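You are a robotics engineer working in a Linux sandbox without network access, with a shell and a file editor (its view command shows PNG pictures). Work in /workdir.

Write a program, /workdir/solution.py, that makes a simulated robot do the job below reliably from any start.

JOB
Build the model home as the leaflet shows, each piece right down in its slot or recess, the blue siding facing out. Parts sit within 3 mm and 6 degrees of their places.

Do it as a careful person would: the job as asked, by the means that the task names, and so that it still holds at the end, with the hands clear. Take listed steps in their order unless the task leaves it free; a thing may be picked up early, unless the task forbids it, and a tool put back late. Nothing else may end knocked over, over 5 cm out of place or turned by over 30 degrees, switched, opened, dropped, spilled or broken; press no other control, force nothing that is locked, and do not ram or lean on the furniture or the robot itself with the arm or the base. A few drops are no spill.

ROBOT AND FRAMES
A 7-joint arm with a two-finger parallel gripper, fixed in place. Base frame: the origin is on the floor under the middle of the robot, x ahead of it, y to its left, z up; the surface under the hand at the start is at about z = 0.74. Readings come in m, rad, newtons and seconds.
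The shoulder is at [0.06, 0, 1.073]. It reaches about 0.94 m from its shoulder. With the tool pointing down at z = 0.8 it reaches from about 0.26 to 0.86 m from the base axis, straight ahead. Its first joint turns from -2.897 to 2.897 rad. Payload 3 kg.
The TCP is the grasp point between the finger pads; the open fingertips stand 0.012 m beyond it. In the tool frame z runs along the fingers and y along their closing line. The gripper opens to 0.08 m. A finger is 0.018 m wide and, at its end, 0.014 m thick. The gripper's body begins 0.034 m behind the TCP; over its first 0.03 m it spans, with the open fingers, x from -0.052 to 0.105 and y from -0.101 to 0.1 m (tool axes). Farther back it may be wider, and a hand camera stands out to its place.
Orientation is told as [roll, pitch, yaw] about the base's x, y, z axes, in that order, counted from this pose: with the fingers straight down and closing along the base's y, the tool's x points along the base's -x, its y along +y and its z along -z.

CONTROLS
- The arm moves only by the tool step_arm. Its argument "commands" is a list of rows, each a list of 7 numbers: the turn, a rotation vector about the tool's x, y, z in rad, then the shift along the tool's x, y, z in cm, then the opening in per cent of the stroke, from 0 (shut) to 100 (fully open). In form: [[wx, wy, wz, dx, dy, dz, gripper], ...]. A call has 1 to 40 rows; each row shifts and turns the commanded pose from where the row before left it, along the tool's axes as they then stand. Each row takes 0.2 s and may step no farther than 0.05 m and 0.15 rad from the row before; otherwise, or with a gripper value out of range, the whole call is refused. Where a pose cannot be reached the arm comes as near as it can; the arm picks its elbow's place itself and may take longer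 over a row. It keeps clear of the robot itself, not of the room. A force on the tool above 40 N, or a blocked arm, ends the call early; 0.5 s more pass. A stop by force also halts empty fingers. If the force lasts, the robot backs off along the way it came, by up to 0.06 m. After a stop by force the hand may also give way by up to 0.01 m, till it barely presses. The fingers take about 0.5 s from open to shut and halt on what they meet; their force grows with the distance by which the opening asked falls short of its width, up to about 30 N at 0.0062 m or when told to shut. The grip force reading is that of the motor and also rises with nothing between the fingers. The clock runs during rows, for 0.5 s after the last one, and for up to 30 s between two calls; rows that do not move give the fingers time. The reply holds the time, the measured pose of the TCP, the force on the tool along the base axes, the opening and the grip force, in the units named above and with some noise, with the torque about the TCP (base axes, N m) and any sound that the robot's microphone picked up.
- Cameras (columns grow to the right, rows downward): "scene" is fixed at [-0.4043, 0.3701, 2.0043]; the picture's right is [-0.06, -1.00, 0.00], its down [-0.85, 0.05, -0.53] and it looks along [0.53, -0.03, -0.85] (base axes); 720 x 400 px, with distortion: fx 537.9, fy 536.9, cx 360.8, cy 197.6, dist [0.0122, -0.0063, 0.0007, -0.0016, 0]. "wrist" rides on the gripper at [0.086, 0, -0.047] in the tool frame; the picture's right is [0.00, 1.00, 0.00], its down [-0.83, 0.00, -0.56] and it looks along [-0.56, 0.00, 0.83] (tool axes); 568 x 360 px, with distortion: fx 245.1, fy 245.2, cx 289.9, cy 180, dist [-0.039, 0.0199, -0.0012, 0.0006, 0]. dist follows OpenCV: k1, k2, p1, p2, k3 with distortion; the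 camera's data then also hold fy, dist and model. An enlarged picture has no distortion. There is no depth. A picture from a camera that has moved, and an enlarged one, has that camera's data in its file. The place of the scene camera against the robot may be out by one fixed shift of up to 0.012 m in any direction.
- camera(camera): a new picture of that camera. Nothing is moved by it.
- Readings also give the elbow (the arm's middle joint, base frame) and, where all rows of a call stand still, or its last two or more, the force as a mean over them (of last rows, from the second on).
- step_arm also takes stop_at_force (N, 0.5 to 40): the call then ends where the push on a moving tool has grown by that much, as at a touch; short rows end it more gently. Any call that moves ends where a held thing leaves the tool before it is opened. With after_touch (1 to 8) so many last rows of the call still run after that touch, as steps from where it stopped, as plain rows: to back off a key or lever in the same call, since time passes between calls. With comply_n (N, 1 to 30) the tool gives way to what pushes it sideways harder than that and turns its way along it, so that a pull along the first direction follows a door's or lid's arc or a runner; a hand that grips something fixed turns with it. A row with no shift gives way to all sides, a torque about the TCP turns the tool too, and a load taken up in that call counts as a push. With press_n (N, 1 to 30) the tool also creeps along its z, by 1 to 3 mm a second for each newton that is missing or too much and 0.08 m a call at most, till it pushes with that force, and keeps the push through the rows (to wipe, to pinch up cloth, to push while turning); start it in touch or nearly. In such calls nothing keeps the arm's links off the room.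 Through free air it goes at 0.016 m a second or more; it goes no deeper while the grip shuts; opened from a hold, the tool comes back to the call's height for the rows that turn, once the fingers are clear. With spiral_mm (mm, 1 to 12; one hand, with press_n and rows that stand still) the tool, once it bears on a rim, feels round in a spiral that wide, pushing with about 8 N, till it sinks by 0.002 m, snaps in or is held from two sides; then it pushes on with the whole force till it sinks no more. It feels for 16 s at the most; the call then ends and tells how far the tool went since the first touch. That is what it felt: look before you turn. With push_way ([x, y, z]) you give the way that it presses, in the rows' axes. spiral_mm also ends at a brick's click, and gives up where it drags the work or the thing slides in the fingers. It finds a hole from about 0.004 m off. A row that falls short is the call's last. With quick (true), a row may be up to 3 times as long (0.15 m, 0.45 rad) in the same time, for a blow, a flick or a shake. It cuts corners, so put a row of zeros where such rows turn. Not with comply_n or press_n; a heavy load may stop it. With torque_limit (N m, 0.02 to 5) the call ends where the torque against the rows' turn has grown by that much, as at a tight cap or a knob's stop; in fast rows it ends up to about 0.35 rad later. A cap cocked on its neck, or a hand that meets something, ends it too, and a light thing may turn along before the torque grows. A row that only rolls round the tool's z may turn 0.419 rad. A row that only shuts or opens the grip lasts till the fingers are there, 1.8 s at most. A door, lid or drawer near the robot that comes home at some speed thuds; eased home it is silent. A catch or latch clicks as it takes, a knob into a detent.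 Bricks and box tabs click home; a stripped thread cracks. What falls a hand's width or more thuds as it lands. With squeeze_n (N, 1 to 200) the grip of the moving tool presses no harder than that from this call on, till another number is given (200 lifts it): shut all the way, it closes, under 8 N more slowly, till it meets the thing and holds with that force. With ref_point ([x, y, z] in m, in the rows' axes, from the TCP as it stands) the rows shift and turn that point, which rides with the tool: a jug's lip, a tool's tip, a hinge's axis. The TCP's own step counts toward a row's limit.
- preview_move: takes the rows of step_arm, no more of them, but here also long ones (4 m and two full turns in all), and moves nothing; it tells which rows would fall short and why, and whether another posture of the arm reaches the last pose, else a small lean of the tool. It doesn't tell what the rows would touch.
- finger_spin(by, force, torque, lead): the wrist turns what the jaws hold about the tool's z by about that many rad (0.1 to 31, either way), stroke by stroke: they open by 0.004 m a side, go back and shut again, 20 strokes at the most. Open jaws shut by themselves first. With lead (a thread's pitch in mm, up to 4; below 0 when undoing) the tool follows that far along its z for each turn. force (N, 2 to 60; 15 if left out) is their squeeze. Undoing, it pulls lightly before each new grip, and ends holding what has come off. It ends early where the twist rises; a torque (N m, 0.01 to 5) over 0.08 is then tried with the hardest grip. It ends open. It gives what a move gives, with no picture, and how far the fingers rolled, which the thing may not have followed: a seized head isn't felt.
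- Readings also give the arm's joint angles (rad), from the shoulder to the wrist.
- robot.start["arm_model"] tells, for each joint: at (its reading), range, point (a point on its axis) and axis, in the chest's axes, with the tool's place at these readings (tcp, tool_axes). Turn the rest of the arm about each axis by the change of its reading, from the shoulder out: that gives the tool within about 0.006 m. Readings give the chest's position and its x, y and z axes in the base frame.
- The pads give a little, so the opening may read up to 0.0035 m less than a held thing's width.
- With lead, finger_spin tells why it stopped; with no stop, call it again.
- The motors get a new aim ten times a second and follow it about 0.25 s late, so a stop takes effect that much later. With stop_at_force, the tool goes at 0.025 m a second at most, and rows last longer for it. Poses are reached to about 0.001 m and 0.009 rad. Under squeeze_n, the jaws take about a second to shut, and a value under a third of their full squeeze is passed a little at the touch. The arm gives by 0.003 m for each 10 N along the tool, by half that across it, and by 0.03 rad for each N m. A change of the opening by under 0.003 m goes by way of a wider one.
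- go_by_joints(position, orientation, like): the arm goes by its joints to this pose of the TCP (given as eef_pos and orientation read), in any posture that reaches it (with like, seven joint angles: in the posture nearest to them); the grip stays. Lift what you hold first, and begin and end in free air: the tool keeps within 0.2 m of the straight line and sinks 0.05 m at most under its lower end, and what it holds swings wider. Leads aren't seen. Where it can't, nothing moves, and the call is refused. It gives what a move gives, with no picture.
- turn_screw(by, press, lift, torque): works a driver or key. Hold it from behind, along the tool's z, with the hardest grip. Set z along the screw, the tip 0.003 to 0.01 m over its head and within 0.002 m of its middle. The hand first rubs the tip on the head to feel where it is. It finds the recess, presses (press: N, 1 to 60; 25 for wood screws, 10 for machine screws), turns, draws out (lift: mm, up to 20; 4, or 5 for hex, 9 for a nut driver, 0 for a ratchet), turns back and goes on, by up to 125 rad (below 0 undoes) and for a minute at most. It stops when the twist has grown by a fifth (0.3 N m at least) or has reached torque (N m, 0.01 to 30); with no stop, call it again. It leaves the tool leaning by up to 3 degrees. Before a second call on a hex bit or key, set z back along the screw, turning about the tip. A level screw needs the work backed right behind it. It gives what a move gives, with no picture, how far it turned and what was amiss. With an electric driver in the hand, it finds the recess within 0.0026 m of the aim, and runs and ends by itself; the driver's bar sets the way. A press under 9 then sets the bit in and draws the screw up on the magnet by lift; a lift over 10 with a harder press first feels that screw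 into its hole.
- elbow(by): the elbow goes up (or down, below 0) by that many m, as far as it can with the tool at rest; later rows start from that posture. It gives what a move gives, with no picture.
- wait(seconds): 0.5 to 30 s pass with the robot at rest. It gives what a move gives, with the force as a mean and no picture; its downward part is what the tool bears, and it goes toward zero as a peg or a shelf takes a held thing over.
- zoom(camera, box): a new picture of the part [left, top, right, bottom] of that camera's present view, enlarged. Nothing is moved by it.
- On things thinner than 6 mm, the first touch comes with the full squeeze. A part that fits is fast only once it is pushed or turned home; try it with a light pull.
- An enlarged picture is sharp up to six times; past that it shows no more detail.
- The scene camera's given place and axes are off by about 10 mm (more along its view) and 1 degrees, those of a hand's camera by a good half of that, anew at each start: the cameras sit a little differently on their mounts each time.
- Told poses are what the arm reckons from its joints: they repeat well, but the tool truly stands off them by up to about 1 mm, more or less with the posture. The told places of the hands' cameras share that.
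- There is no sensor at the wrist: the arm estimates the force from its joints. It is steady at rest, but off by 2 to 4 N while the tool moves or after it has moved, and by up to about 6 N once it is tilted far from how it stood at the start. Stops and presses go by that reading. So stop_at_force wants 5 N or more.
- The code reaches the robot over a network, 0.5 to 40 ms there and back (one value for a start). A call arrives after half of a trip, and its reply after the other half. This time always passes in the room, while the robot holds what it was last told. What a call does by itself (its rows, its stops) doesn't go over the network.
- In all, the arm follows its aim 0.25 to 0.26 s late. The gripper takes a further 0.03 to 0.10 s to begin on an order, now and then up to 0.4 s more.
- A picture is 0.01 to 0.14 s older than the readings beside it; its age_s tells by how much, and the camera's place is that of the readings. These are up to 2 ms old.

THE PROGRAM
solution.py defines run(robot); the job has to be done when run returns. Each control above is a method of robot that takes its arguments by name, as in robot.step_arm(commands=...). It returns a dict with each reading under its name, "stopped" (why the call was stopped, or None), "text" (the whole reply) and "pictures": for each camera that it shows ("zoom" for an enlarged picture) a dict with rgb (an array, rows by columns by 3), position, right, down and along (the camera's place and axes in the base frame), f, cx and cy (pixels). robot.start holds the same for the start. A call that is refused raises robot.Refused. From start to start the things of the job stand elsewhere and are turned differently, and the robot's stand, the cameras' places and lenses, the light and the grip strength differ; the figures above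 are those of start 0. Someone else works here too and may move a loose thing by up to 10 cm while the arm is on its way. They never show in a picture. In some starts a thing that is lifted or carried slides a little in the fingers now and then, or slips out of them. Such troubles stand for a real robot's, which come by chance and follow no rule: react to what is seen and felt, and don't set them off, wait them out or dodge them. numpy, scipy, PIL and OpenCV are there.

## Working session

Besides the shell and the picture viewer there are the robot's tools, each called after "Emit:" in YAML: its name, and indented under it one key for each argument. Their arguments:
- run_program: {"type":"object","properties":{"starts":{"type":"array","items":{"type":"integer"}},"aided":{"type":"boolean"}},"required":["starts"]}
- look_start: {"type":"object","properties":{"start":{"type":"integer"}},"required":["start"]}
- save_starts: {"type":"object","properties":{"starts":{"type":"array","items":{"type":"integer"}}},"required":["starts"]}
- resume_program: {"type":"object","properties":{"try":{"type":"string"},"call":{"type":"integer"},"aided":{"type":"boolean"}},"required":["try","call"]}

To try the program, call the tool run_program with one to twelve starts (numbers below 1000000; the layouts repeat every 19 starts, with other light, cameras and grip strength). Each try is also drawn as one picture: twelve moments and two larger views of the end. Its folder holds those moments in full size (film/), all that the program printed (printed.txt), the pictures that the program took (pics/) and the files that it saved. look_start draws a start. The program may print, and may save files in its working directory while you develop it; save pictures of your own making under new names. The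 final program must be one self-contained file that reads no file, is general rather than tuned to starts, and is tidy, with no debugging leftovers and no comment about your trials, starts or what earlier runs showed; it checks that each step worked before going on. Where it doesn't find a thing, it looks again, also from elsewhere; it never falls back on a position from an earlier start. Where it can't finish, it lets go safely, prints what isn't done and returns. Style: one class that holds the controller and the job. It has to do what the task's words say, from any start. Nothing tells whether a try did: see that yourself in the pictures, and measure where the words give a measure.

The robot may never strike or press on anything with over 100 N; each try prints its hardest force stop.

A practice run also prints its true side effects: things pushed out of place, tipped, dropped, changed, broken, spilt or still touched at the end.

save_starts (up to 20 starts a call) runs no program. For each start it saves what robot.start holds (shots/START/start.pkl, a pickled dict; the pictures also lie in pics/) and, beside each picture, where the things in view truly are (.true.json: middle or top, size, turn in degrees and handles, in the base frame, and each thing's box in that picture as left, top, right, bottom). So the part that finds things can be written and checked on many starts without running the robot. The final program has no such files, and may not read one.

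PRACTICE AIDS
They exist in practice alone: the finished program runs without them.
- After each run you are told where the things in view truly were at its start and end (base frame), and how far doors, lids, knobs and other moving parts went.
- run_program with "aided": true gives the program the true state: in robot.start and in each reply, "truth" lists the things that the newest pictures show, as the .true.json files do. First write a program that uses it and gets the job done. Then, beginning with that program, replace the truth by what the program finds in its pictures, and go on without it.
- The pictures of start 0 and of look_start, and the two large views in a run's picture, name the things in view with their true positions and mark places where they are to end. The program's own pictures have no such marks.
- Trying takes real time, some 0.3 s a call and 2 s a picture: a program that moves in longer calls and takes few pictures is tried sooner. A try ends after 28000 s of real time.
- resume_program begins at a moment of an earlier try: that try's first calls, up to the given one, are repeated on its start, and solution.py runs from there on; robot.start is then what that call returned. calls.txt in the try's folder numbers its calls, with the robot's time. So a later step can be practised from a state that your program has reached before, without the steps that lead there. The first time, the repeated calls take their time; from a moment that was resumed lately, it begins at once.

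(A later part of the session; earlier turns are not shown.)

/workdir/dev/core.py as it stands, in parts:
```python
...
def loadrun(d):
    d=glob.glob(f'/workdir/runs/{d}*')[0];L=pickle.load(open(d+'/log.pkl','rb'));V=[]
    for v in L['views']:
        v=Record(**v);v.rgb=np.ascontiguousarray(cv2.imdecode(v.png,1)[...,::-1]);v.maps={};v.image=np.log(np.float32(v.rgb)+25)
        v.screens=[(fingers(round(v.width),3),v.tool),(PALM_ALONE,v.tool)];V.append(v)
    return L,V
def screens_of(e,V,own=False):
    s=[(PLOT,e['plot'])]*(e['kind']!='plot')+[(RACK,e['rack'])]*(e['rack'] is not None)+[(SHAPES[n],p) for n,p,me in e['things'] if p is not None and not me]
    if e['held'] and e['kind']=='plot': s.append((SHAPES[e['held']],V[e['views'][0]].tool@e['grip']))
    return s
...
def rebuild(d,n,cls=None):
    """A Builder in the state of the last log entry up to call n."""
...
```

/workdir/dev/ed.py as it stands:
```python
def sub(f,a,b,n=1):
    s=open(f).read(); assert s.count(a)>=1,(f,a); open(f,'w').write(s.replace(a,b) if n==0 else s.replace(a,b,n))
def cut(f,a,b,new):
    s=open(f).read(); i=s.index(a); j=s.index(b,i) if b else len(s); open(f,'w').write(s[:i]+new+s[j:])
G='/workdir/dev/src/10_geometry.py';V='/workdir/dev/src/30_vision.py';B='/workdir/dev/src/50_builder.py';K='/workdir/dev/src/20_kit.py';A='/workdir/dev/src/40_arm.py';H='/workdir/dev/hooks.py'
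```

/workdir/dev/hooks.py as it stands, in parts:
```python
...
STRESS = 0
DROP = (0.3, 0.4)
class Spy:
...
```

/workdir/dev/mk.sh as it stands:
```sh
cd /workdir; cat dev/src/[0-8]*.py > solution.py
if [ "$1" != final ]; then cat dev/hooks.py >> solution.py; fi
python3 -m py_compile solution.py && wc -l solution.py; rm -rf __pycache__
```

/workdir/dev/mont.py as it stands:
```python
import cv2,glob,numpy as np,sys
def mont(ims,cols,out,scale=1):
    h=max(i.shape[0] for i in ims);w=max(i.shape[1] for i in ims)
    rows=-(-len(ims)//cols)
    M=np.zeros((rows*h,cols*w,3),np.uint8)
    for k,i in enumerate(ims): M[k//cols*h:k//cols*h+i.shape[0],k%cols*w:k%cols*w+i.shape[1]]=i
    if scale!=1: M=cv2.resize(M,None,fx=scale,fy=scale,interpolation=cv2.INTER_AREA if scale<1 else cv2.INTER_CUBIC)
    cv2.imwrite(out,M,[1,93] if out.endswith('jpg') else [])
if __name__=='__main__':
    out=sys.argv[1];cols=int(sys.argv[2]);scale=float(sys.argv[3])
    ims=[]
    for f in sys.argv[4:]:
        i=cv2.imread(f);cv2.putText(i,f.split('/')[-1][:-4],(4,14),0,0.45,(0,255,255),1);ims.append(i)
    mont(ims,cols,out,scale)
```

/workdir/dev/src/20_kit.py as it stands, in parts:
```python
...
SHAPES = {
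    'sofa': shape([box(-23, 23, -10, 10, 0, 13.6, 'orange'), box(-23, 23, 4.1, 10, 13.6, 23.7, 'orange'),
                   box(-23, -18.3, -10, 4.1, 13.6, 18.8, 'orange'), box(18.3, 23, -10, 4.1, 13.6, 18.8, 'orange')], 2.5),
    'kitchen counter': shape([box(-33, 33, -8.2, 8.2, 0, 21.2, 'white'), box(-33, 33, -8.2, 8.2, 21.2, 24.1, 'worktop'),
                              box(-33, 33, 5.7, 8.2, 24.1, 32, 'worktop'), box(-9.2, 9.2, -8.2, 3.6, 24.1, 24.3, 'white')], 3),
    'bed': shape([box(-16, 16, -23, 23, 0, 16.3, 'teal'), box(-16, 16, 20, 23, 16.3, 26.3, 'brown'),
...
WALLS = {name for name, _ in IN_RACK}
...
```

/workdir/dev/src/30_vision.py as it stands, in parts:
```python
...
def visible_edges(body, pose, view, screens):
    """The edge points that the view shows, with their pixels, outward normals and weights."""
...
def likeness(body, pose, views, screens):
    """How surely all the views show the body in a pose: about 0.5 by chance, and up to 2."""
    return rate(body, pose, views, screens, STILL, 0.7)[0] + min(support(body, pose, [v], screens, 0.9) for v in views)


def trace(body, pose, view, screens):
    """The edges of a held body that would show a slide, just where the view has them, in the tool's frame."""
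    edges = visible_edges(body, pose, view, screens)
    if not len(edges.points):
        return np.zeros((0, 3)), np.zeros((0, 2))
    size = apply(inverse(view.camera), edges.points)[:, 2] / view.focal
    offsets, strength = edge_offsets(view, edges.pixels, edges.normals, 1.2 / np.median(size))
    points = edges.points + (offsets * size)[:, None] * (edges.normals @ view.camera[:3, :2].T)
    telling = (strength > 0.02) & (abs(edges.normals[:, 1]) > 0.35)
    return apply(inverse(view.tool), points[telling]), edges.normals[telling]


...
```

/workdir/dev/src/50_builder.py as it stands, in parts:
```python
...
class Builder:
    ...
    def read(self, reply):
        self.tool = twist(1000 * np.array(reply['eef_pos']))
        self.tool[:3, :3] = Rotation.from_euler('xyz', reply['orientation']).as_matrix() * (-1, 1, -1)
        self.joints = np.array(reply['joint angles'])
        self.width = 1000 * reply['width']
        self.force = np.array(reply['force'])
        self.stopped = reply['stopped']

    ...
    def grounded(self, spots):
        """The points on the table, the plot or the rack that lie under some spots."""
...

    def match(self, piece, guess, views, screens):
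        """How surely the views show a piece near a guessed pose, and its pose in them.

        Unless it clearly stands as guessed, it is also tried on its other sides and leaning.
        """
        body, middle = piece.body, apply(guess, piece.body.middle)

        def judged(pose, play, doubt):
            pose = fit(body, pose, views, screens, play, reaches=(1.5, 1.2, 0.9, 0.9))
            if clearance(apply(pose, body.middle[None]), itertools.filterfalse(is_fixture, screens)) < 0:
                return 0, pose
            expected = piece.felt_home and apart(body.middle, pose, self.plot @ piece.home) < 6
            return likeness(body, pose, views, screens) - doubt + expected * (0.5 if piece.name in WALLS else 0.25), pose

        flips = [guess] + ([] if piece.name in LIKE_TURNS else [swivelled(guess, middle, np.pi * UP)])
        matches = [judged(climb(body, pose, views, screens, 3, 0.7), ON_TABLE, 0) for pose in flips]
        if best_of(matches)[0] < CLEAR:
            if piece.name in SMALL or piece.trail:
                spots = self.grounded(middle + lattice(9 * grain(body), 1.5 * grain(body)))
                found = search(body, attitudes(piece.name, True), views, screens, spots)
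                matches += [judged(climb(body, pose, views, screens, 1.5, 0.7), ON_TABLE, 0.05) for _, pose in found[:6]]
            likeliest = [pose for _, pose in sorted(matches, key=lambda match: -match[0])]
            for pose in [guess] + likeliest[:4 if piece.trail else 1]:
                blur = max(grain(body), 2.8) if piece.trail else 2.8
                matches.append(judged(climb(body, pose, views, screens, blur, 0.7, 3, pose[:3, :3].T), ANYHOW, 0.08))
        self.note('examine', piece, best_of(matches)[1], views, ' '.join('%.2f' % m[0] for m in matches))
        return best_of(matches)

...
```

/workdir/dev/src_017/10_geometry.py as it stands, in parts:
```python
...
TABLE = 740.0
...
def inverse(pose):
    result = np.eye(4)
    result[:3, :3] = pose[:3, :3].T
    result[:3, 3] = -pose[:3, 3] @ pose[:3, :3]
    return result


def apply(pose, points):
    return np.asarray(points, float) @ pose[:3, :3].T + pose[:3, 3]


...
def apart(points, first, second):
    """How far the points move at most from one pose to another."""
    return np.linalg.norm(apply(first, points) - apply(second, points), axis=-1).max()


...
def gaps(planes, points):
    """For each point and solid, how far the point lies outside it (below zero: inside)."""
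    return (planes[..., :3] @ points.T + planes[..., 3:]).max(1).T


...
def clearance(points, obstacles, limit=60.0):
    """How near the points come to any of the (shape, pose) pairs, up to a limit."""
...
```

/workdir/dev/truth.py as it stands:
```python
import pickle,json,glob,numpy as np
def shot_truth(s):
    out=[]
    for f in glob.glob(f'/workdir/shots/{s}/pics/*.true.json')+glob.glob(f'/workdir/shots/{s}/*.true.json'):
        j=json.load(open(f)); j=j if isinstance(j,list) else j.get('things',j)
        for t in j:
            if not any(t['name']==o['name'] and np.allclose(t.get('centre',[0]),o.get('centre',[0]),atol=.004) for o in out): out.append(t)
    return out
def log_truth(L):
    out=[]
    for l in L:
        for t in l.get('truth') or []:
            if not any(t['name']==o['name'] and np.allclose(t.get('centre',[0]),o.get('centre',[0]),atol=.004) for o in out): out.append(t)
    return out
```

```bash
cd /workdir; sed -n 401,905p dev/src/50_builder.py
```

```text
    def note(self, *what):
        pass

    def locate(self, piece):
        """Makes sure of where a piece is, going through its likely poses until one is beyond doubt."""
        best, seen, middle = (0, None), [], piece.body.middle
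        for guess in self.likely_poses(piece):
            if all(apart(piece.body.corners, guess, other) > 5 for other in seen):
                merit, pose = self.examine(piece, guess)
                if merit > 0.9 and apart(middle, pose, guess) > 15:
                    merit, pose = self.examine(piece, pose)
                seen.append(pose)
                best = best_of([best, (merit, pose)])
                if merit > SURE:
                    break
        if best[0] < LIKELY:
            raise Impasse(f'the {piece.name} was not found')
        piece.pose, piece.trail = best[1], []

    def sight_plot(self):
        """Corrects the plot's pose from a picture; False if that shows the plot to be elsewhere."""
        view, start = self.look(apply(self.plot, self.house.corners), 0), self.plot
        screens = [(piece.body, view.tool @ self.grip if piece is self.held else piece.pose)
                   for piece in self.pieces if not piece.placed and piece.pose is not None]
        if visible_edges(self.house, start, view, screens).weights.sum() < 25:
            return True
        matches = []
        for guess, doubt in ((start, 0), (climb(self.house, start, [view], screens, 3, 0.75), 0.08)):
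            pose = fit(self.house, guess, [view], screens, AS_SIGHTED, reaches=(1.8, 1.2, 0.9, 0.9))
            matches.append((support(self.house, pose, [view], screens, least=25) - doubt, pose))
        merit, pose = best_of(matches)
        self.note('plot', None, pose, [view], ' '.join('%.2f' % m[0] for m in matches))
        if merit > 0.4:
            self.plot = standing(pose)
        return merit > 0.4

    def find_plot_again(self):
        """Finds the plot at or near where it was."""
        last, beside = self.plot, [self.leaflet] if self.leaflet else []
        moved_to = self.search_table(self.house, turns(PLOT), [self.look_around(last, PLOT)], beside, last[:3, 3], 130)
        for self.plot in moved_to[:2] + [last]:
            middle = apply(self.plot, self.house.middle)
            if self.go_and_face(middle, 300, heading(middle) + np.array([0, 0.8, -0.8])) is not None and self.sight_plot():
                return
        raise Impasse('the plot was not found again')

    def pads(self):
        """A frame in the tool's, at the held piece's middle: along the finger pads, across them and up."""
        frame = at(*apply(self.grip, self.held.body.middle))
        along = unit(np.cross((0, 1, 0), UP @ self.tool[:3, :3]))
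        frame[:3, :3] = np.c_[along, (0, 1, 0), np.cross(along, (0, 1, 0))]
        return frame

    def sight_held(self):
        """Checks that the piece is still held, sees how it lies across the pads and follows a slide down them."""
        self.check_grip()
        body, screens = self.held.body, self.obstacles()
        points = apply(self.grip, body.hull)
        view = self.look(apply(self.tool, points[points[:, 0] < 85]), 11)
        slide = slide_since(self.traced, view, screens) if self.traced else 0
        self.grip = at(*-slide * UP @ view.tool[:3, :3]) @ self.grip
        pose, frame = view.tool @ self.grip, view.tool @ self.pads()
        seen = fit(body, pose, [view], screens, IN_FINGERS, frame, reaches=(1.8, 1.4, 1.0, 0.7, 0.7))
        share = support(body, seen, [view], screens, 0.5)
        self.note('held', self.held, seen, [view], '%.2f' % share)
        if slide:
            self.note('slid', self.held, seen, [], round(slide, 1))
        if share > 0.42:
            self.grip = nudged(self.grip, self.pads(), step_to(pose, seen, frame) * (0, 1, 0, 0, 0, 1))
        if slide or not self.traced:
            self.traced = trace(body, seen, view, screens)

    # ------------------------------------------------------------ picking and placing

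    def shaft(self, tool):
        """How high the arm can move straight above a tool pose (0: not enough), and its postures at both ends."""
        for rise in (HOVER, HOVER / 2):
            high = posture(self.arm, at(z=rise) @ tool)
            low = follow(self.arm, at(z=-4) @ tool, high)
            if low is not None:
                return rise, [low, high]
        return 0, []

    def ease(self, tool, opening, obstacles, in_place=False):
        """How freely the open hand stands at a pose, about in mm; 18 is ample."""
        palm = apply(tool, PALM.hull)
        height = palm[:, 2].min() - TABLE
        around = min(clearance(palm, obstacles, 20), 4 + height / 2 if height > 3.5 else 0)
        if not charted(self.table_room, palm[palm[:, 2] < TABLE + 25]).all():
            around = min(around, max(around / 2, 3))
        beside = [thing for thing in obstacles if not (in_place and thing[0] is PLOT)]
        return min(around, 3 * clearance(apply(tool, fingers(round(opening)).hull[::2]), beside, 6), 18)

    @staticmethod
    def ways_to_hold(piece, pose):
        return lying_holds(piece.body, pose) if is_lying(piece, pose) else holds(piece.name)

    def plan_carry(self, piece, start, end, obstacles, ways=None):
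        """The best hold on a piece that leaves the hand free and within reach at a start, an end, or both."""
        count, plans = 1 if start is None or is_lying(piece, start) else LIKE_TURNS.get(piece.name, 1), []
        for hold in ways or self.ways_to_hold(piece, start):
            there = 18 if end is None else self.ease(end @ hold.pose, hold.width + 7, obstacles, True)
            for like in [at(yaw=2 * np.pi * turn / count) for turn in range(count)] if there > 2.5 else ():
                tools = [pose @ turn @ hold.pose for pose, turn in ((start, like), (end, np.eye(4))) if pose is not None]
                here = 18 if start is None else self.ease(tools[0], hold.opening, obstacles)
                if here > 2.5:
                    failures = sum(abs(tools[0] - other)[:3].max(0) @ (1, 1, 1, 0.02) < 0.7 for other in piece.tried)
                    merit = min(here, there) + 0.2 * (here + there) - hold.cost - 8 * failures
                    plans.append(Record(merit=merit, hold=hold, like=like, tools=tools, rest=None))
        best = no_plan()
        for plan in sorted(plans, key=lambda plan: -plan.merit):
            if plan.merit < best.merit:
                break
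            rises, ends = zip(*map(self.shaft, plan.tools))
            if min(rises):
                ends = np.concatenate(ends)
                strain = max(0, 0.9 - ends[:, 3].min()) + max(0, 0.25 - abs(ends[:, 5]).min())
                plan.merit -= 0.5 * abs(ends[0, 6] - ends[-2, 6]) + 10 * strain + 0.1 * (HOVER - min(rises))
                free = min(clearance(link_points(self.arm, joints), obstacles, 80) for joints in ends) > LINK_RADIUS + 5
                if free and plan.merit > best.merit:
                    best = plan
        return best

    def plan_onward(self, piece, side, frame, obstacles, ways=None):
        """The carry for a piece that rests on a side in a frame: to its place if it is upright, else a tip upward."""
        if not side:
            return self.plan_carry(piece, frame, self.plot @ piece.home, obstacles, ways)
        hold, leaning = tipping(piece.name, side)
        plan = self.plan_carry(piece, frame @ resting_poses(piece.name)[side], frame @ leaning, obstacles, [hold])
        plan.rest = frame @ leaning
        return plan

    def rests(self, piece, obstacles):
        """A few open spots on the table where a piece can be set down."""
        spots = self.free_spots(obstacles, 13)
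        spots = spots[charted(self.table_room, spots) > piece.body.radius + 8]
        radius = np.linalg.norm((spots - SHOULDER)[:, :2], axis=1)
        room = np.array([clearance(spot[None] + 10 * UP, obstacles, 130) for spot in spots])
        chosen = []
        for i in np.argsort(0.25 * abs(radius - 540) - room):
            if len(chosen) < 5 and room[i] > piece.body.radius + 8 and all(np.linalg.norm(spots[i] - c) > 60 for c in chosen):
                chosen.append(spots[i])
        return chosen

    def plan_rest(self, piece):
        """How to move a piece to a rest from which it can well be carried on when its turn comes."""
        now, then, side = self.obstacles(piece), self.obstacles(piece, ahead=True), self.footing(piece)[0]
        first = self.plan_carry(piece, piece.pose, None, now)
        if first.merit < 0:
            ways = [askew(hold, piece.body, skew * piece.pose[2, :3])
                    for hold in self.ways_to_hold(piece, piece.pose) for skew in (-0.6, -0.3, 0.3, 0.6)]
            first = max(first, self.plan_carry(piece, piece.pose, None, now, ways), key=lambda plan: plan.merit)
        last, best, bar = self.plan_carry(piece, None, self.plot @ piece.home, then), no_plan(), -np.inf
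        for spot in self.rests(piece, now + then) if first.hold and last.hold else ():
            for frame in (at(*spot, turn * np.pi / 6) for turn in range(12)):
                onward, rest = self.plan_onward(piece, side, frame, then, [last.hold]), frame @ resting_poses(piece.name)[side]
                plan = self.plan_carry(piece, piece.pose, rest, now, [first.hold]) if onward.hold else onward
                if plan.merit + onward.merit > bar:
                    best, bar = plan, plan.merit + onward.merit
                    best.rest, best.merit = rest, min(plan.merit, onward.merit)
        return best

    def plan_wall(self, piece, start, obstacles):
        """How to carry a wall by its faces: to its place, or else to its slot in the rack."""
        plan = self.plan_carry(piece, start, self.plot @ piece.home, obstacles)
        for turn in (0, np.pi):
            if plan.merit < 0:
                rest = self.rack @ piece.slot @ at(yaw=turn)
                detour = self.plan_carry(piece, start, rest, obstacles)
                if detour.merit > plan.merit + 4 and apart(piece.body.middle, start, rest) > 10:
                    plan, plan.rest = detour, rest
        return plan

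    def plan_upending(self, piece, obstacles):
        """How to stand a wall that lies flat on its end in an empty slot, where its faces can be gripped."""
        walls, best, bar = [other for other in self.pieces if other.name in WALLS], no_plan(), -np.inf
        slots = [(self.rack @ other.slot, other) for other in walls if not other.racked]
        slots += [(self.plot @ other.home, other) for other in walls if not other.placed]
        ways = [hold for hold in edge_holds(piece.name) if self.ease(piece.pose @ hold.pose, hold.opening, obstacles) > 2.5]
        for rest in (slot @ end for slot, owner in slots for end in on_end(piece.name, 2 * owner.body.high[0]) if ways):
            plan = self.plan_carry(piece, piece.pose, rest, obstacles, ways)
            if plan.merit + 12 > bar and clearance(apply(rest, piece.body.hull), itertools.filterfalse(is_fixture, obstacles)) > 4:
                merit = plan.merit + min(self.plan_wall(piece, rest, obstacles).merit, 12)
                if merit > bar:
                    best, bar, best.rest = plan, merit, rest
        return best

    def plan(self, piece):
        """How to carry a piece on: directly, or by way of a rest if it isn't level or that gives much more room."""
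        (side, frame), obstacles = self.footing(piece), self.obstacles(piece)
        if piece.name in WALLS:
            plan = self.plan_wall(piece, piece.pose, obstacles)
            return plan if plan.hold else self.plan_upending(piece, obstacles)
        plan = no_plan() if frame is None else self.plan_onward(piece, side, frame, obstacles)
        if plan.merit < ROOMY:
            detour = self.plan_rest(piece)
            plan = detour if detour.merit > plan.merit + (1.5 if side else 5) else plan
        return plan

    def hemmed_in(self, piece):
        """Whether a piece will be much harder to take hold of at its turn than it is now."""
        then = self.plan_carry(piece, piece.pose, None, self.obstacles(piece, ahead=True)).merit
        return then < ROOMY and self.plan_carry(piece, piece.pose, None, self.obstacles(piece)).merit > then + 5

    def blocker(self, piece):
        """A loose piece that keeps the hand from this one, if there is any."""
        loose = [other for other in self.pieces[piece.step + 1:] if other.name not in WALLS and other.pose is not None]
        for other in sorted(loose, key=lambda other: apart(np.zeros(3), other.pose, piece.pose))[:3]:
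            obstacles = [thing for thing in self.obstacles(piece) if thing[1] is not other.pose]
            if self.plan_carry(piece, piece.pose, None, obstacles).hold:
                return other
        return None

    @staticmethod
    def footing(piece):
        """The side on which a piece rests, and the frame on the table or in the rack in which it does.

        There is no such frame if the piece leans or lies on something else.
        """
        poses = resting_poses(piece.name)
        side = int(np.argmax([pose[2, :3] @ piece.pose[2, :3] for pose in poses]))
        frame, level = piece.pose @ inverse(poses[side]), TABLE + RACK_FLOOR * (piece.name in WALLS and not side)
        return side, standing(frame, level) if abs(frame[2, 3] - level) < 3.5 and frame[2, 2] > 0.995 else None

    def pick(self, piece, plan):
        """Takes a piece up, and checks that it is between the fingers."""
        body, hold, (side, frame) = piece.body, plan.hold, self.footing(piece)
        if hold is None:
            raise Setback('there is no way to take hold of it')
        if frame is not None:
            piece.pose = frame @ resting_poses(piece.name)[side]
        grasp = piece.pose @ plan.like @ hold.pose
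        piece.tried.append(grasp)
        rise = apply(piece.pose, body.corners)[:, 2].max() - apply(grasp, fingers(0).corners)[:, 2].min()
        self.travel(at(z=rise + 25) @ grasp)
        self.set_fingers(hold.opening)
        view, screens = self.look(apply(piece.pose, body.corners)), self.obstacles(piece)
        pose = fit(body, piece.pose, [view], screens, AS_EXAMINED, reaches=(1.8, 1.5, 1.2, 0.9, 0.9))
        share = support(body, pose, [view], screens, 0.9)
        self.note('pick', piece, pose, [view], '%.2f merit %.1f tilt %.2f side %d%s final %s' % (share, plan.merit, np.arccos(min(1, -grasp[2, 2])), side, '?' * (frame is None), plan.rest is None))
        if share < 0.48:
            raise Setback('it has moved')
        if piece.racked:
            racks = [pose @ at(yaw=turn) @ inverse(piece.slot) for turn in (0, np.pi)]
            self.put_rack(standing(min(racks, key=lambda rack: apart(RACK.corners, rack, self.rack))))
        piece.pose = pose @ plan.like
        self.close_on(piece, hold, rise)
        if piece.refuge is None or apart(body.corners, piece.pose, self.plot @ piece.home) > 25:
            piece.refuge = piece.pose
        self.sight_held()
        self.glide(at(z=18) @ self.aim, 4)
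        self.check_grip()

    def close_on(self, piece, hold, rise):
        """Lowers the open fingers about a piece and shuts them. For a flat wall they first feel for the ground."""
        grasp = piece.pose @ hold.pose
        if self.reach(at(z=rise + 8) @ grasp):
            self.glide(grasp, 4, stop_at_force=8)
        if np.linalg.norm((self.tool - grasp)[:3, 3]) > 2.5:
            self.glide(at(z=rise + 25) @ self.aim)
            raise Setback('the hand met something')
        if piece.name in WALLS and hold.width > TAB:
            self.glide(at(z=-3.5) @ grasp, 0.5, stop_at_force=5)
            self.glide(at(z=self.tool[2, 3] - self.aim[2, 3] + 0.3) @ self.aim)
        self.set_fingers(0)
        self.note('grasp', piece, piece.pose, [], '%.1f z %.1f' % (self.width, (self.tool - grasp)[2, 3]))
        if not -3.5 - hold.give < self.width - hold.width < 1.5:
            self.set_fingers(hold.opening)
            self.glide(at(z=rise + 25) @ self.aim)
            raise Setback('the fingers missed it')
        off = inverse(self.tool) @ grasp
        self.grip = twist(off[:3, 3] * (1, 0, 1), turn_of(off) * (0, 1, 0)) @ inverse(hold.pose)
        self.held, self.held_width, self.traced = piece, self.width, None
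        piece.racked = piece.felt_home = False

    def dropped(self):
        return self.width < self.held_width - 2.5

    def check_grip(self):
        if self.dropped():
            raise Setback('it slipped out of the fingers')

    def over(self, place, rise, shift=(0, 0)):
        """The tool pose that has the held piece so high above a place, shifted along and across the pads."""
        tool = at(z=rise) @ place @ inverse(self.grip)
        return at(*(tool @ self.pads())[:3, :2] @ shift) @ tool

    def height_over(self, place):
        return (self.tool @ self.grip - place)[2, 3]

    def take_aim(self):
        """Looks at the held piece and at the plot below it."""
        self.sight_held()
        if not self.sight_plot():
            self.plot_lost = True
            raise Setback('the plot has been moved')

    def push_down(self, place, force):
        """Lowers the held piece gently till it bears on something; returns its height over the place."""
        self.glide(at(z=-self.height_over(place) - 2 - force / 3) @ self.aim, 0.7, stop_at_force=force)
        self.note('down', self.held, self.tool @ self.grip, [], '%.1f %s' % (self.height_over(place), bool(self.stopped)))
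        self.check_grip()
        return self.height_over(place)

    def gauge(self, floor):
        """Stands a held wall on a floor for a moment, which levels it and tells how low it hangs."""
        self.reach(self.over(floor, 10), 4)
        height = self.push_down(floor, 6)
        self.note('gauge', self.held, self.tool @ self.grip, [], round(height, 1))
        if abs(height) > 1:
            self.grip = at(*-height * UP @ self.tool[:3, :3]) @ self.grip
        self.glide(at(z=5) @ self.aim, 3)

    def slide_in(self, place, depth, shift, aside):
        """Dips one corner of a wall's tab into its slot, draws it to the slot's end and lowers the rest."""
        half = foot(self.held.body)[:, 0].max()
        way = 1 if aside @ place[:2, 0] + 0.5 * shift[0] >= 0 else -1
        tipped = twist((way * half, 0, 0), (0, way * (0.02 + 3.5 / half), 0)) @ at(-way * half)
        entry, end = (place @ at(way * k * (1.7 + half / 80 + 0.6 * abs(shift[0]))) @ tipped for k in (-1.1, 0.7))
        self.reach(self.over(entry, depth + 3, (0, shift[1])), 3)
        self.note('entry', self.held, self.tool @ self.grip, [], shift)
        if self.glide(self.over(entry, depth - 4.5, (0, shift[1])), 0.7, stop_at_force=6):
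            self.glide(self.over(end, depth - 4.5), 0.7, stop_at_force=6)
            self.note('end', self.held, self.tool @ self.grip, [], '%s %s' % (bool(self.stopped), self.force))
            drawn = inverse(place @ tipped) @ self.tool @ self.grip
            self.glide(self.over(place @ at(drawn[0, 3] - 0.5 * way), depth - 6), 0.7, stop_at_force=8)

    def feel_in(self, place, depth, shift):
        """Lowers the held piece onto its place. On the rim, one that stands firmly feels round for the opening."""
        self.reach(self.over(place, depth + 3, shift), 3)
        self.note('entry', self.held, self.tool @ self.grip, [], shift)
        if self.push_down(place, 5) > 0.3 * depth and self.held.name not in WALLS | {'tree'}:
            self.rows([[0] * 6] * 2, press_n=10, spiral_mm=3, push_way=(-UP @ self.tool[:3, :3]).tolist())
            self.aim = self.tool
            self.note('spiral', self.held, self.tool @ self.grip, [], '%.1f %s' % (self.height_over(place), self.force))

    def insert(self, place, depth, aside, take_aim):
        """Brings the held piece down into a place, which is asked for anew after each look.

        After some tries, partly in will do: let go, the piece settles or can be gripped afresh.
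        """
        wall, long = self.held.name in WALLS and place()[2, 2] > 0.9, self.held.body.radius > 120
        for attempt, shift in enumerate(FEELERS):
            take_aim()
            if wall and not attempt:
                self.gauge(at(*aside, depth) @ place())
            if wall and (attempt or long):
                self.slide_in(place(), depth, shift, aside)
            else:
                self.feel_in(place(), depth, shift)
            if self.height_over(place()) < depth - 0.5 and self.push_down(place(), 12) < (0.3 if attempt < 3 else 0.7) * depth:
                return
            self.glide(at(z=max(depth + 8 - self.height_over(place()), 3)) @ self.aim, 3)
        raise Setback('it does not go into its place')

    def place(self):
        """Sets the held piece down in its place and lets go."""
        piece = self.held
        depth, aside = DEPTHS[piece.name], self.plot[:2, :2] @ piece.aside
        headroom = max(self.shaft(self.over(self.plot @ piece.home, 0))[0], HOVER / 2)
        rise = min(max(self.house.high[2] - piece.home[2, 3], depth) + 24, headroom)
        self.travel(self.over(at(*aside) @ self.plot @ piece.home, rise))
        self.take_aim()
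        approach = at(*aside) @ self.plot @ piece.home
        self.reach(self.over(approach, rise))
        if not self.glide(self.over(approach, depth + 14), 5, stop_at_force=8):
            self.check_grip()
            raise Setback('it met something above its place')
        self.insert(lambda: self.plot @ piece.home, depth, aside, self.take_aim)
        piece.felt_home = self.height_over(self.plot @ piece.home) < min(0.3 * depth, 2)
        self.let_go()

    def seated(self, piece):
        """Whether a piece, as just seen, is right down in its place and the right way round.

        The arm feels depth more finely than the camera sees it, so a piece that was felt to go home may look less exact.
        """
        if apart(piece.body.middle, piece.pose, self.plot @ piece.home) > 20:
            return False
        self.sight_plot()
        off, like = inverse(self.plot @ piece.home) @ piece.pose, LIKE_TURNS.get(piece.name, 1)
        lift, shift = apply(off, foot(piece.body))[:, 2].max(), np.linalg.norm(off[:2, 3])
        self.note('inspect', piece, piece.pose, [], 'lift %.1f shift %.1f tilt %.1f' % (lift, shift, np.degrees(np.arccos(min(1, off[2, 2])))))
        down = lift < 4.5 and off[2, 2] > 0.99 if piece.felt_home else lift < 2.3 and off[2, 2] > 0.997
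        return down and shift < 3 and abs(wrap(like * yaw_of(off))) < 0.3 * like

    def set_down(self, place):
        """Stands the held piece on the table or in a spare slot, and lets go."""
        self.travel(self.over(place, 35))
        if self.held.name in WALLS and abs(place[2, 1]) < 0.06:
            self.insert(lambda: place, TAB, 6 * place[:2, 1], self.sight_held)
        else:
            self.sight_held()
            self.reach(self.over(place, 16), 5)
            self.push_down(place, 8)
        self.let_go()

    def let_go(self):
        piece, self.held = self.held, None
        piece.pose = self.tool @ self.grip
        rise = apply(piece.pose, piece.body.corners)[:, 2].max() - apply(self.tool, fingers(0).corners)[:, 2].min()
        self.glide(at(z=min(self.tool[2, 3] - self.aim[2, 3], 4)) @ self.aim)
        self.set_fingers(self.held_width + 8)
        self.glide(at(z=rise + 25) @ self.aim, 8)

    def recover(self):
        """After a setback: notes where a lost piece may have fallen or puts a held one back, and finds a moved plot."""
        piece = self.held
        if piece:
            self.glide(at(z=30) @ self.aim, 6)
            if self.dropped():
                start, end = piece.pose, self.tool @ self.grip
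                count = int(np.linalg.norm((end - start)[:2, 3]) / 160 + 1.5)
                piece.trail = [at(*spot, yaw_of(end)) for spot in self.grounded(np.linspace(end[:3, 3], start[:3, 3], count))]
                piece.pose, piece.guesses, self.held = piece.trail[0], [start], None
            else:
                self.set_down(piece.refuge)
        if self.plot_lost:
            self.find_plot_again()
            self.plot_lost = False

    # ------------------------------------------------------------ the job

    def get_bearings(self):
        """Finds the table, the plot, the leaflet and the pieces."""
        for offset in (0.0, 0.26):
            views = self.survey(offset)
            self.white = np.float32(np.median(table_tones(views), 0))
            self.table_top, self.table_room = chart_table([self.place_camera(view) for view in views])
            if self.find_plot(views):
                self.table_top, self.table_room = chart_table([self.place_camera(view) for view in views])
                return self.find_pieces(views)
        raise Impasse('the plot was not found')

    def move_aside(self, piece):
        """Moves a piece to a rest where it will be easy to take hold of. True once that is done."""
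        plan = self.plan_rest(piece)
        if plan.hold:
            self.pick(piece, plan)
            self.set_down(plan.rest)
        return True

    def install(self, piece):
        """Takes a piece one carry further toward its place. True once it is seen to sit there."""
        if self.seated(piece):
            piece.placed = True
            self.house = assembled(PLOT, [(other.body, other.home) for other in self.pieces if other.placed], 5)
            return True
        plan = self.plan(piece)
        blocker = None if plan.hold else self.blocker(piece)
        if blocker:
            self.persist(self.move_aside, blocker)
        else:
            self.pick(piece, plan)
            if plan.rest is None:
                self.place()
            else:
                self.set_down(plan.rest)
        return False

    def persist(self, step, piece):
        """Looks at a piece and does a step with it, again and again till the step says that it is done."""
        for _ in range(12):
            try:
                self.recover()
                self.locate(piece)
                if step(piece):
                    return
            except Setback as setback:
                print(f'{piece.name}: {setback}')
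        raise Impasse(f'the {piece.name} could not be put in its place')

    def build(self):
        """Puts all pieces in place in the leaflet's order. What the walls would hem in is moved before they go up."""
        self.get_bearings()
        first_wall = next(piece for piece in self.pieces if piece.name in WALLS)
        for piece in self.pieces:
            for later in self.pieces[piece.step:] if piece is first_wall else ():
                if later.name not in WALLS and later.pose is not None and self.hemmed_in(later):
                    self.persist(self.move_aside, later)
            self.persist(self.install, piece)

    def retire(self):
        """Puts down what is still held, takes the hand clear and says what isn't done."""
        if self.held:
            try:
                self.plot_lost = False
                self.recover()
            except Setback:
                self.glide(at(z=TABLE - self.aim[2, 3]) @ self.aim, 15, stop_at_force=6)
                self.let_go()
        self.glide(at(z=max(0, TABLE + 260 - self.aim[2, 3])) @ self.aim)
        missing = [piece.name for piece in self.pieces if not piece.placed]
        print('Not in place: ' + ', '.join(missing) if missing else 'The model home is built.')


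def run(robot):
    builder = Builder(robot)
    try:
        builder.build()
    except (Impasse, Setback) as trouble:
        print(f'Stopped: {trouble}')
    finally:
        builder.retire()
```

```bash
cd /workdir; ls -t dev | head -20; ls runs; cat dev/core.py; cat dev/cases.py
```

```text
a.jpg
cases.py
drops.py
hooks.py
core.py
src_017
ins.py
a.png
src
t_sup.py
src_016
src_015
t_h.py
t_slide.py
slides.py
stats.py
names.py
src_011
t_grip.py
t1.py
002_start1
003_start12
004_start8
005_start12
006_start12
007_start8
008_start8
009_start19
009_start20
009_start22
009_start24
009_start25
009_start27
009_start28
009_start32
009_start33
009_start34
009_start35
009_start37
010_start38
010_start42
010_start46
011_start57
011_start58
011_start59
011_start60
011_start62
011_start64
011_start65
011_start71
011_start72
011_start73
011_start74
011_start75
012_start60
013_start60
014_start60
015_start57
015_start58
015_start62
015_start64
015_start65
015_start72
015_start74
015_start75
015_start85
015_start86
015_start87
015_start88
016_start101
016_start102
016_start103
016_start95
016_start96
016_start97
016_start98
016_start99
017_start102
017_start104
017_start105
017_start106
017_start107
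017_start62
017_start64
017_start72
017_start74
017_start86
018_start108
018_start109
018_start110
018_start111
018_start112
018_start113
018_start114
018_start115
import glob,os,pickle,sys
for f in sorted(glob.glob('/workdir/dev/src/[0-8]*.py')): exec(compile(open(f).read(),f,'exec'))
sys.path.insert(0,'/workdir/dev')
from mont import mont
from truth import log_truth
np.set_printoptions(suppress=True,linewidth=200,precision=2)
def eefpose(r):
    P=np.eye(4);P[:3,:3]=Rotation.from_euler('xyz',r['orientation']).as_matrix()@np.diag([-1.,1,-1]);P[:3,3]=1000*np.array(r['eef_pos']);return P
def oldview(l,white=np.zeros(3,np.float32)):
    c=l['pic'];P=np.eye(4);P[:3,:3]=Rotation.from_matrix(np.array([c['right'],c['down'],c['along']]).T).as_matrix();P[:3,3]=1000*c['position']
    tool=eefpose(l['r'])
    return Record(rgb=c['rgb'],image=np.log(np.float32(c['rgb'])+25),focal=c['f'],centre=np.array([c['cx'],c['cy']]),told=P,camera=P,tool=tool,screens=[(fingers(round(1000*l['r']['width']),3),tool)],maps={},white=white,tag=l['tag'])
def overlay(v,items,screens=[],k=1):
    im=cv2.resize(v.rgb[:,:,::-1],None,fx=k,fy=k,interpolation=cv2.INTER_CUBIC)
    for b,p in items:
        e=visible_edges(b,p,v,screens)
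        for q,w in zip(e.pixels,e.weights): cv2.circle(im,tuple(int(x) for x in ((q+.5)*k-.5)*16),14,(255,0,255) if w==1 else (0,255,255),-1,cv2.LINE_AA,4)
    return im
def tpose(t,z=TABLE): return at(1000*t['centre'][0],1000*t['centre'][1],z,np.radians(t['yaw']))
def table_white(views):
    t=np.concatenate([log_colours(v.rgb[::6,::6]).reshape(-1,3) for v in views])
    t=t[(t[:,2]>4.7)&(abs(t[:,0]+.08)<.17)&(abs(t[:,1]-.06)<.14)]
    return np.float32(np.median(t,0))
def load(s):
    L=pickle.load(open(f'/workdir/runs/009_start{s}/log.pkl','rb'));T=log_truth(L)
    V=[oldview(l) for l in L if 'pic' in l];w=table_white([v for v in V if v.tag=='survey'])
    for v in V: v.white=w
    return V,T
STARTS=[19,20,22,24,25,27,28,32,33,34,35,37]
def loadrun(d):
    d=glob.glob(f'/workdir/runs/{d}*')[0];L=pickle.load(open(d+'/log.pkl','rb'));V=[]
    for v in L['views']:
        v=Record(**v);v.rgb=np.ascontiguousarray(cv2.imdecode(v.png,1)[...,::-1]);v.maps={};v.image=np.log(np.float32(v.rgb)+25)
        v.screens=[(fingers(round(v.width),3),v.tool),(PALM_ALONE,v.tool)];V.append(v)
    return L,V
def screens_of(e,V,own=False):
    s=[(PLOT,e['plot'])]*(e['kind']!='plot')+[(RACK,e['rack'])]*(e['rack'] is not None)+[(SHAPES[n],p) for n,p,me in e['things'] if p is not None and not me]
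    if e['held'] and e['kind']=='plot': s.append((SHAPES[e['held']],V[e['views'][0]].tool@e['grip']))
    return s
def shownotes(d,pick,out='/workdir/dev/a.jpg',cols=4,k=.8):
    L,V=loadrun(d);ims=[]
    for e in L['log']:
        if e['views'] and pick(e):
            for i in e['views']:
                im=overlay(V[i],[(SHAPES.get(e['name'],PLOT),e['pose'])],screens_of(e,V));cv2.putText(im,f"#{V[i].n} {e['kind']} {e['name']}",(4,16),0,.55,(0,255,255),2);ims.append(im)
    if out: mont(ims,cols,out,k)
    return ims
def rebuild(d,n,cls=None):
    """A Builder in the state of the last log entry up to call n."""
    L=pickle.load(open(glob.glob(f'/workdir/runs/{d}*')[0]+'/log.pkl','rb'))
    st=pickle.load(open(glob.glob(f'/workdir/runs/{d}*')[0]+'/start.pkl','rb')) if os.path.exists(glob.glob(f'/workdir/runs/{d}*')[0]+'/start.pkl') else pickle.load(open(f"/workdir/shots/{int(d.split('start')[1])%19}/start.pkl",'rb'))
    B=(cls or Builder)(Record(start=st));e=[e for e in L['log'] if e['n']<=n][-1]
    B.mount,B.told_mount,B.bias,B.white=L['mount'],L['told_mount'],L['bias'],L['white'];B.table_top,B.table_room=L['charts']
    B.leaflet=L['leaflet'] and (Record(**L['leaflet'][0]),L['leaflet'][1]);B.plot,B.rack=e['plot'],e['rack'];B.tool,B.aim,B.grip=e['tool'],e['aim'],e['grip']
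    for p,q in zip(B.pieces,e['poses']):
        p.pose=q;p.placed=p.step in e['placed']
        p.racked=p.slot is not None and not p.placed and q is not None and apart(p.body.middle,q,B.rack@p.slot)<8
    if e['held']: B.held=B.pieces[e['step']] if e['step'] is not None else None
    B.house=assembled(PLOT,[(o.body,o.home) for o in B.pieces if o.placed],5);B.joints=posture(B.arm,B.tool)
    return B,e,L
def plan_map(B,extra=[]):
    im=np.where(B.table_top,200,90).astype(np.uint8);im[B.table_room>0]=235
    im=cv2.cvtColor(cv2.resize(im,None,fx=2.5,fy=2.5,interpolation=cv2.INTER_NEAREST),cv2.COLOR_GRAY2BGR)
    px=lambda p:np.int32((p[...,1::-1]+CHART_REACH)/2)
    for b,p in B.obstacles()+extra:
        for s in b.solids: cv2.polylines(im,[cv2.convexHull(px(apply(p,np.concatenate(s.faces[:2]))))],True,(0,0,200),1)
    cv2.circle(im,tuple(int(v) for v in px(SHOULDER)),5,(255,0,0),-1);cv2.circle(im,tuple(int(v) for v in px(SHOULDER)),400,(255,0,0),1)
    return im[::-1,::-1][:600,100:800].copy()
import re
def drop_cases(batch,walls=True):
    out=[]
    for d in sorted(glob.glob(f'/workdir/runs/{batch}*')):
        for l in open(d+'/notes.txt'):
            m=re.match(r'#(\d+) t(\d+) DROP (.*) z (\d+)',l)
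            if m and (m[3] in WALLS)==walls: out.append((os.path.basename(d),int(m[1]),m[3]))
    return out
```

```bash
cd /workdir; export OMP_NUM_THREADS=1; cp -r dev/src dev/src_018; cat > /tmp/e.py <<'E'
exec(open('/workdir/dev/ed.py').read())
sub(H,"DROP = (0.3, 0.4)","DROP = 0")
sub(V,'''def trace(body''','''def exposed(body, pose, views, screens):
    """The least share of a body's edges that the other things leave to be seen in any of the views."""
    return min(len(visible_edges(body, pose, view, screens).points) / (len(visible_edges(body, pose, view, []).points) + 1)
               for view in views)


def trace(body''')
sub(B,'''            if clearance(apply(pose, body.middle[None]), itertools.filterfalse(is_fixture, screens)) < 0:
                return 0, pose
            expected = piece.felt_home and apart(body.middle, pose, self.plot @ piece.home) < 6
            return likeness(body, pose, views, screens) - doubt + expected * (0.5 if piece.name in WALLS else 0.25), pose
''','''            if not self.possible(body, pose, screens):
                return 0, pose
            merit = likeness(body, pose, views, screens) * min(1, exposed(body, pose, views, screens) / 0.4) - doubt
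            if apart(body.middle, pose, self.plot @ piece.home) < 6:
                merit += 0.25 * (piece.felt_home + (piece.name in WALLS))
            return merit, pose
''')
sub(B,'''    def match(self''','''    def possible(self, body, pose, others):
        """Whether a pose leaves a body above the ground, and most of it outside the other pieces."""
        points = apply(pose, body.hull)
        ground, inside = self.grounded(points)[:, 2], np.zeros(len(points), bool)
        for other, there in itertools.filterfalse(is_fixture, others):
            inside |= gaps(other.planes, apply(inverse(there), points)).min(1) < 0
        return inside.mean() < 0.45 and np.percentile(ground - 8 * (ground > TABLE) - points[:, 2], 93) < 5

    def match(self''')
E
python3 /tmp/e.py; cat > /tmp/t.py <<'E'
exec(open('/workdir/dev/core.py').read())
import time
rows=[]
for d in sorted(glob.glob('/workdir/runs/01[78]*')):
    d=os.path.basename(d);L,V=loadrun(d);B,_,_=rebuild(d,10**6)
    for e in L['log']:
        if e['kind']=='examine' and e['truth'] and e['views']:
            body=SHAPES[e['name']];mid=apply(e['pose'],body.middle)
            T=[np.linalg.norm(1000*np.array(t['centre'])-mid) for t in e['truth'] if t['name']=='model '+e['name']]
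            err=min(T) if T else 999
            B.plot,B.rack=e['plot'],e['rack'];sc=screens_of(e,V);vs=[V[i] for i in e['views']]
            m=max(map(float,e['info'].split()))
            ok=B.possible(body,e['pose'],sc);ex=exposed(body,e['pose'],vs,sc)
            if (err<7 and (not ok or ex<0.5)) or (err>12 and m>1.15): print(d,e['n'],e['name'],'err %.0f m %.2f'%(err,m),ok,'%.2f'%ex)
E
python3 /tmp/t.py
```

```text
017_start107 386 end wall err 62 m 1.59 False 0.27
017_start107 390 end wall err 63 m 1.63 False 0.28
017_start107 444 end wall err 158 m 1.32 True 0.99
017_start107 448 end wall err 158 m 1.39 True 0.99
017_start107 484 end wall err 201 m 1.37 True 0.99
017_start107 506 end wall err 201 m 1.25 True 0.99
017_start107 518 end wall err 159 m 1.16 True 0.99
017_start107 619 end wall err 67 m 1.16 False 0.52
017_start107 627 end wall err 103 m 1.19 True 0.99
017_start107 635 end wall err 157 m 1.19 True 0.99
017_start107 676 end wall err 132 m 1.19 True 0.99
017_start107 680 end wall err 134 m 1.19 True 0.95
017_start107 697 end wall err 21 m 1.16 True 0.99
017_start107 753 end wall err 339 m 1.16 False 0.57
017_start107 769 end wall err 310 m 1.41 False 0.59
017_start107 773 end wall err 315 m 1.40 False 0.59
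017_start107 791 end wall err 306 m 1.22 False 0.99
017_start107 795 end wall err 267 m 1.27 True 0.99
017_start107 879 end wall err 318 m 1.27 True 0.99
017_start107 903 end wall err 89 m 1.16 True 0.99
017_start107 907 end wall err 93 m 1.19 True 0.99
017_start107 989 end wall err 339 m 1.16 False 0.58
017_start107 1006 end wall err 267 m 1.29 True 0.99
017_start107 1010 end wall err 300 m 1.23 True 0.99
017_start107 1014 end wall err 264 m 1.35 True 0.99
017_start107 1052 end wall err 303 m 1.19 False 0.59
017_start107 1082 end wall err 264 m 1.35 True 0.99
017_start107 1101 end wall err 267 m 1.29 True 0.99
017_start107 1105 end wall err 299 m 1.20 True 0.98
017_start107 1109 end wall err 264 m 1.33 True 0.99
017_start107 1177 end wall err 264 m 1.35 True 0.99
017_start107 1203 end wall err 265 m 1.31 True 0.99
017_start107 1271 end wall err 264 m 1.33 True 0.99
017_start107 1301 end wall err 264 m 1.34 True 0.99
017_start107 1371 end wall err 265 m 1.36 True 0.99
017_start107 1390 end wall err 300 m 1.20 False 0.99
017_start107 1398 end wall err 270 m 1.18 True 0.99
017_start107 1481 end wall err 265 m 1.34 True 0.99
017_start107 1592 end wall err 265 m 1.35 True 0.99
017_start107 1614 end wall err 276 m 1.27 False 0.99
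017_start107 1618 end wall err 284 m 1.31 False 0.99
017_start107 1653 end wall err 81 m 1.20 True 0.99
017_start107 1657 end wall err 93 m 1.16 True 0.99
017_start107 1701 end wall err 264 m 1.35 True 0.99
017_start107 1734 end wall err 89 m 1.20 True 0.99
017_start107 1738 end wall err 93 m 1.21 True 0.99
017_start72 363 window wall err 25 m 1.24 False 0.62
017_start72 373 window wall err 25 m 1.21 False 0.62
017_start72 429 window wall err 23 m 1.22 True 0.64
017_start72 440 window wall err 24 m 1.30 False 0.64
017_start72 491 window wall err 27 m 1.23 True 0.64
017_start72 495 window wall err 25 m 1.25 True 0.64
017_start72 505 window wall err 24 m 1.29 False 0.63
017_start72 566 window wall err 29 m 1.28 False 0.64
017_start72 627 window wall err 24 m 1.23 True 0.64
017_start72 691 window wall err 24 m 1.29 True 0.64
017_start72 750 window wall err 29 m 1.29 False 0.64
017_start72 807 window wall err 21 m 1.25 True 0.64
017_start72 818 window wall err 24 m 1.23 True 0.64
017_start72 881 window wall err 24 m 1.29 False 0.64
017_start72 945 window wall err 24 m 1.30 False 0.64
017_start72 996 window wall err 25 m 1.23 True 0.64
018_start108 248 partition err 160 m 1.64 True 0.22
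018_start108 321 partition err 237 m 1.20 True 0.99
018_start108 339 partition err 237 m 1.16 True 0.99
018_start108 418 partition err 237 m 1.18 True 0.99
018_start108 494 partition err 237 m 1.16 True 0.99
018_start108 566 partition err 4 m 1.07 False 0.25
018_start108 571 partition err 4 m 0.00 False 0.28
018_start108 637 end wall err 81 m 1.73 True 0.38
018_start108 641 end wall err 80 m 1.65 True 0.64
018_start108 645 end wall err 79 m 1.77 True 0.64
018_start108 649 end wall err 79 m 1.76 True 0.64
018_start108 653 end wall err 77 m 1.66 True 0.60
018_start108 657 end wall err 77 m 1.69 True 0.61
018_start108 661 end wall err 78 m 1.68 True 0.61
018_start108 665 end wall err 78 m 1.68 True 0.61
018_start108 669 end wall err 78 m 1.68 True 0.61
018_start108 673 end wall err 78 m 1.68 True 0.61
018_start108 677 end wall err 78 m 1.70 True 0.61
018_start108 681 end wall err 78 m 1.68 True 0.61
018_start109 538 end wall err 152 m 1.28 True 0.49
018_start109 542 end wall err 135 m 1.20 True 0.55
018_start111 115 sofa err 633 m 1.23 False 0.99
018_start111 177 sofa err 633 m 1.21 False 0.99
018_start111 194 sofa err 634 m 1.17 True 0.99
018_start111 392 partition err 114 m 1.17 True 0.68
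018_start111 396 partition err 79 m 1.58 True 0.21
018_start111 538 window wall err 32 m 1.16 True 0.97
018_start112 168 bathtub err 56 m 1.21 False 0.17
018_start113 319 window wall err 246 m 1.17 True 0.59
018_start113 323 window wall err 257 m 1.54 True 0.10
018_start113 327 window wall err 247 m 1.17 True 0.59
018_start113 335 window wall err 261 m 1.21 True 0.28
018_start113 385 window wall err 857 m 1.16 True 0.99
018_start113 461 end wall err 204 m 1.24 True 0.44
018_start113 465 end wall err 197 m 1.27 False 0.35
018_start113 471 end wall err 204 m 1.43 True 0.48
018_start113 480 end wall err 308 m 1.37 False 1.00
018_start113 484 end wall err 305 m 1.45 False 0.99
018_start113 488 end wall err 300 m 1.47 False 0.99
018_start113 492 end wall err 316 m 1.51 False 0.99
018_start113 496 end wall err 318 m 1.60 False 0.99
018_start113 500 end wall err 313 m 1.35 False 0.99
018_start113 545 end wall err 697 m 1.21 True 0.99
018_start113 550 end wall err 700 m 1.37 False 0.99
018_start113 559 end wall err 502 m 1.20 True 0.99
018_start113 563 end wall err 370 m 1.28 True 0.99
018_start113 584 end wall err 698 m 1.27 False 0.99
018_start113 595 end wall err 704 m 1.22 True 0.99
018_start113 600 end wall err 699 m 1.16 True 0.99
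018_start113 653 end wall err 501 m 1.28 True 0.99
018_start113 657 end wall err 370 m 1.21 True 0.99
018_start113 678 end wall err 501 m 1.24 True 0.99
018_start113 684 end wall err 697 m 1.27 True 0.99
018_start113 689 end wall err 696 m 1.20 True 0.99
018_start113 699 end wall err 660 m 1.17 False 0.99
018_start113 746 end wall err 700 m 1.43 False 0.99
018_start113 752 end wall err 697 m 1.29 True 0.99
018_start113 756 end wall err 501 m 1.26 True 0.99
018_start113 760 end wall err 370 m 1.29 True 0.99
018_start114 493 end wall err 418 m 1.19 True 0.78
018_start114 511 end wall err 112 m 1.18 True 0.99
018_start114 519 end wall err 116 m 1.21 False 0.99
018_start114 524 end wall err 317 m 1.29 True 0.94
018_start114 561 end wall err 75 m 1.34 True 0.98
018_start114 569 end wall err 116 m 1.25 False 0.99
018_start114 635 end wall err 81 m 1.19 True 0.99
018_start114 639 end wall err 159 m 1.22 True 0.99
018_start114 643 end wall err 111 m 1.20 True 0.99
018_start114 647 end wall err 115 m 1.24 False 0.99
018_start114 721 end wall err 159 m 1.20 True 0.99
018_start114 755 door wall err 155 m 1.36 False 1.00
018_start114 759 door wall err 156 m 1.49 False 1.00
018_start114 763 door wall err 158 m 1.46 False 1.00
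018_start114 767 door wall err 159 m 1.51 False 1.00
018_start114 771 door wall err 158 m 1.50 False 1.00
018_start114 775 door wall err 158 m 1.42 False 1.00
018_start114 779 door wall err 162 m 1.43 False 1.00
018_start114 783 door wall err 164 m 1.51 False 1.00
018_start114 787 door wall err 166 m 1.50 False 1.00
018_start114 791 door wall err 166 m 1.52 False 1.00
018_start114 795 door wall err 155 m 1.46 False 1.00
018_start114 799 door wall err 154 m 1.53 False 1.00
018_start114 803 door wall err 154 m 1.52 False 1.00
018_start115 307 window wall err 158 m 1.47 False 0.20
018_start115 398 window wall err 120 m 1.34 True 0.89
018_start115 402 window wall err 29 m 1.26 True 0.73
```

```bash
cd /workdir; sh dev/mk.sh; python3 dev/names.py; grep -n "^DROP\|^STRESS" solution.py
```

```text
1976 solution.py
undefined set()
unused ['run', 'run']
no attr set()
1882:STRESS = 0
1883:DROP = 0
```

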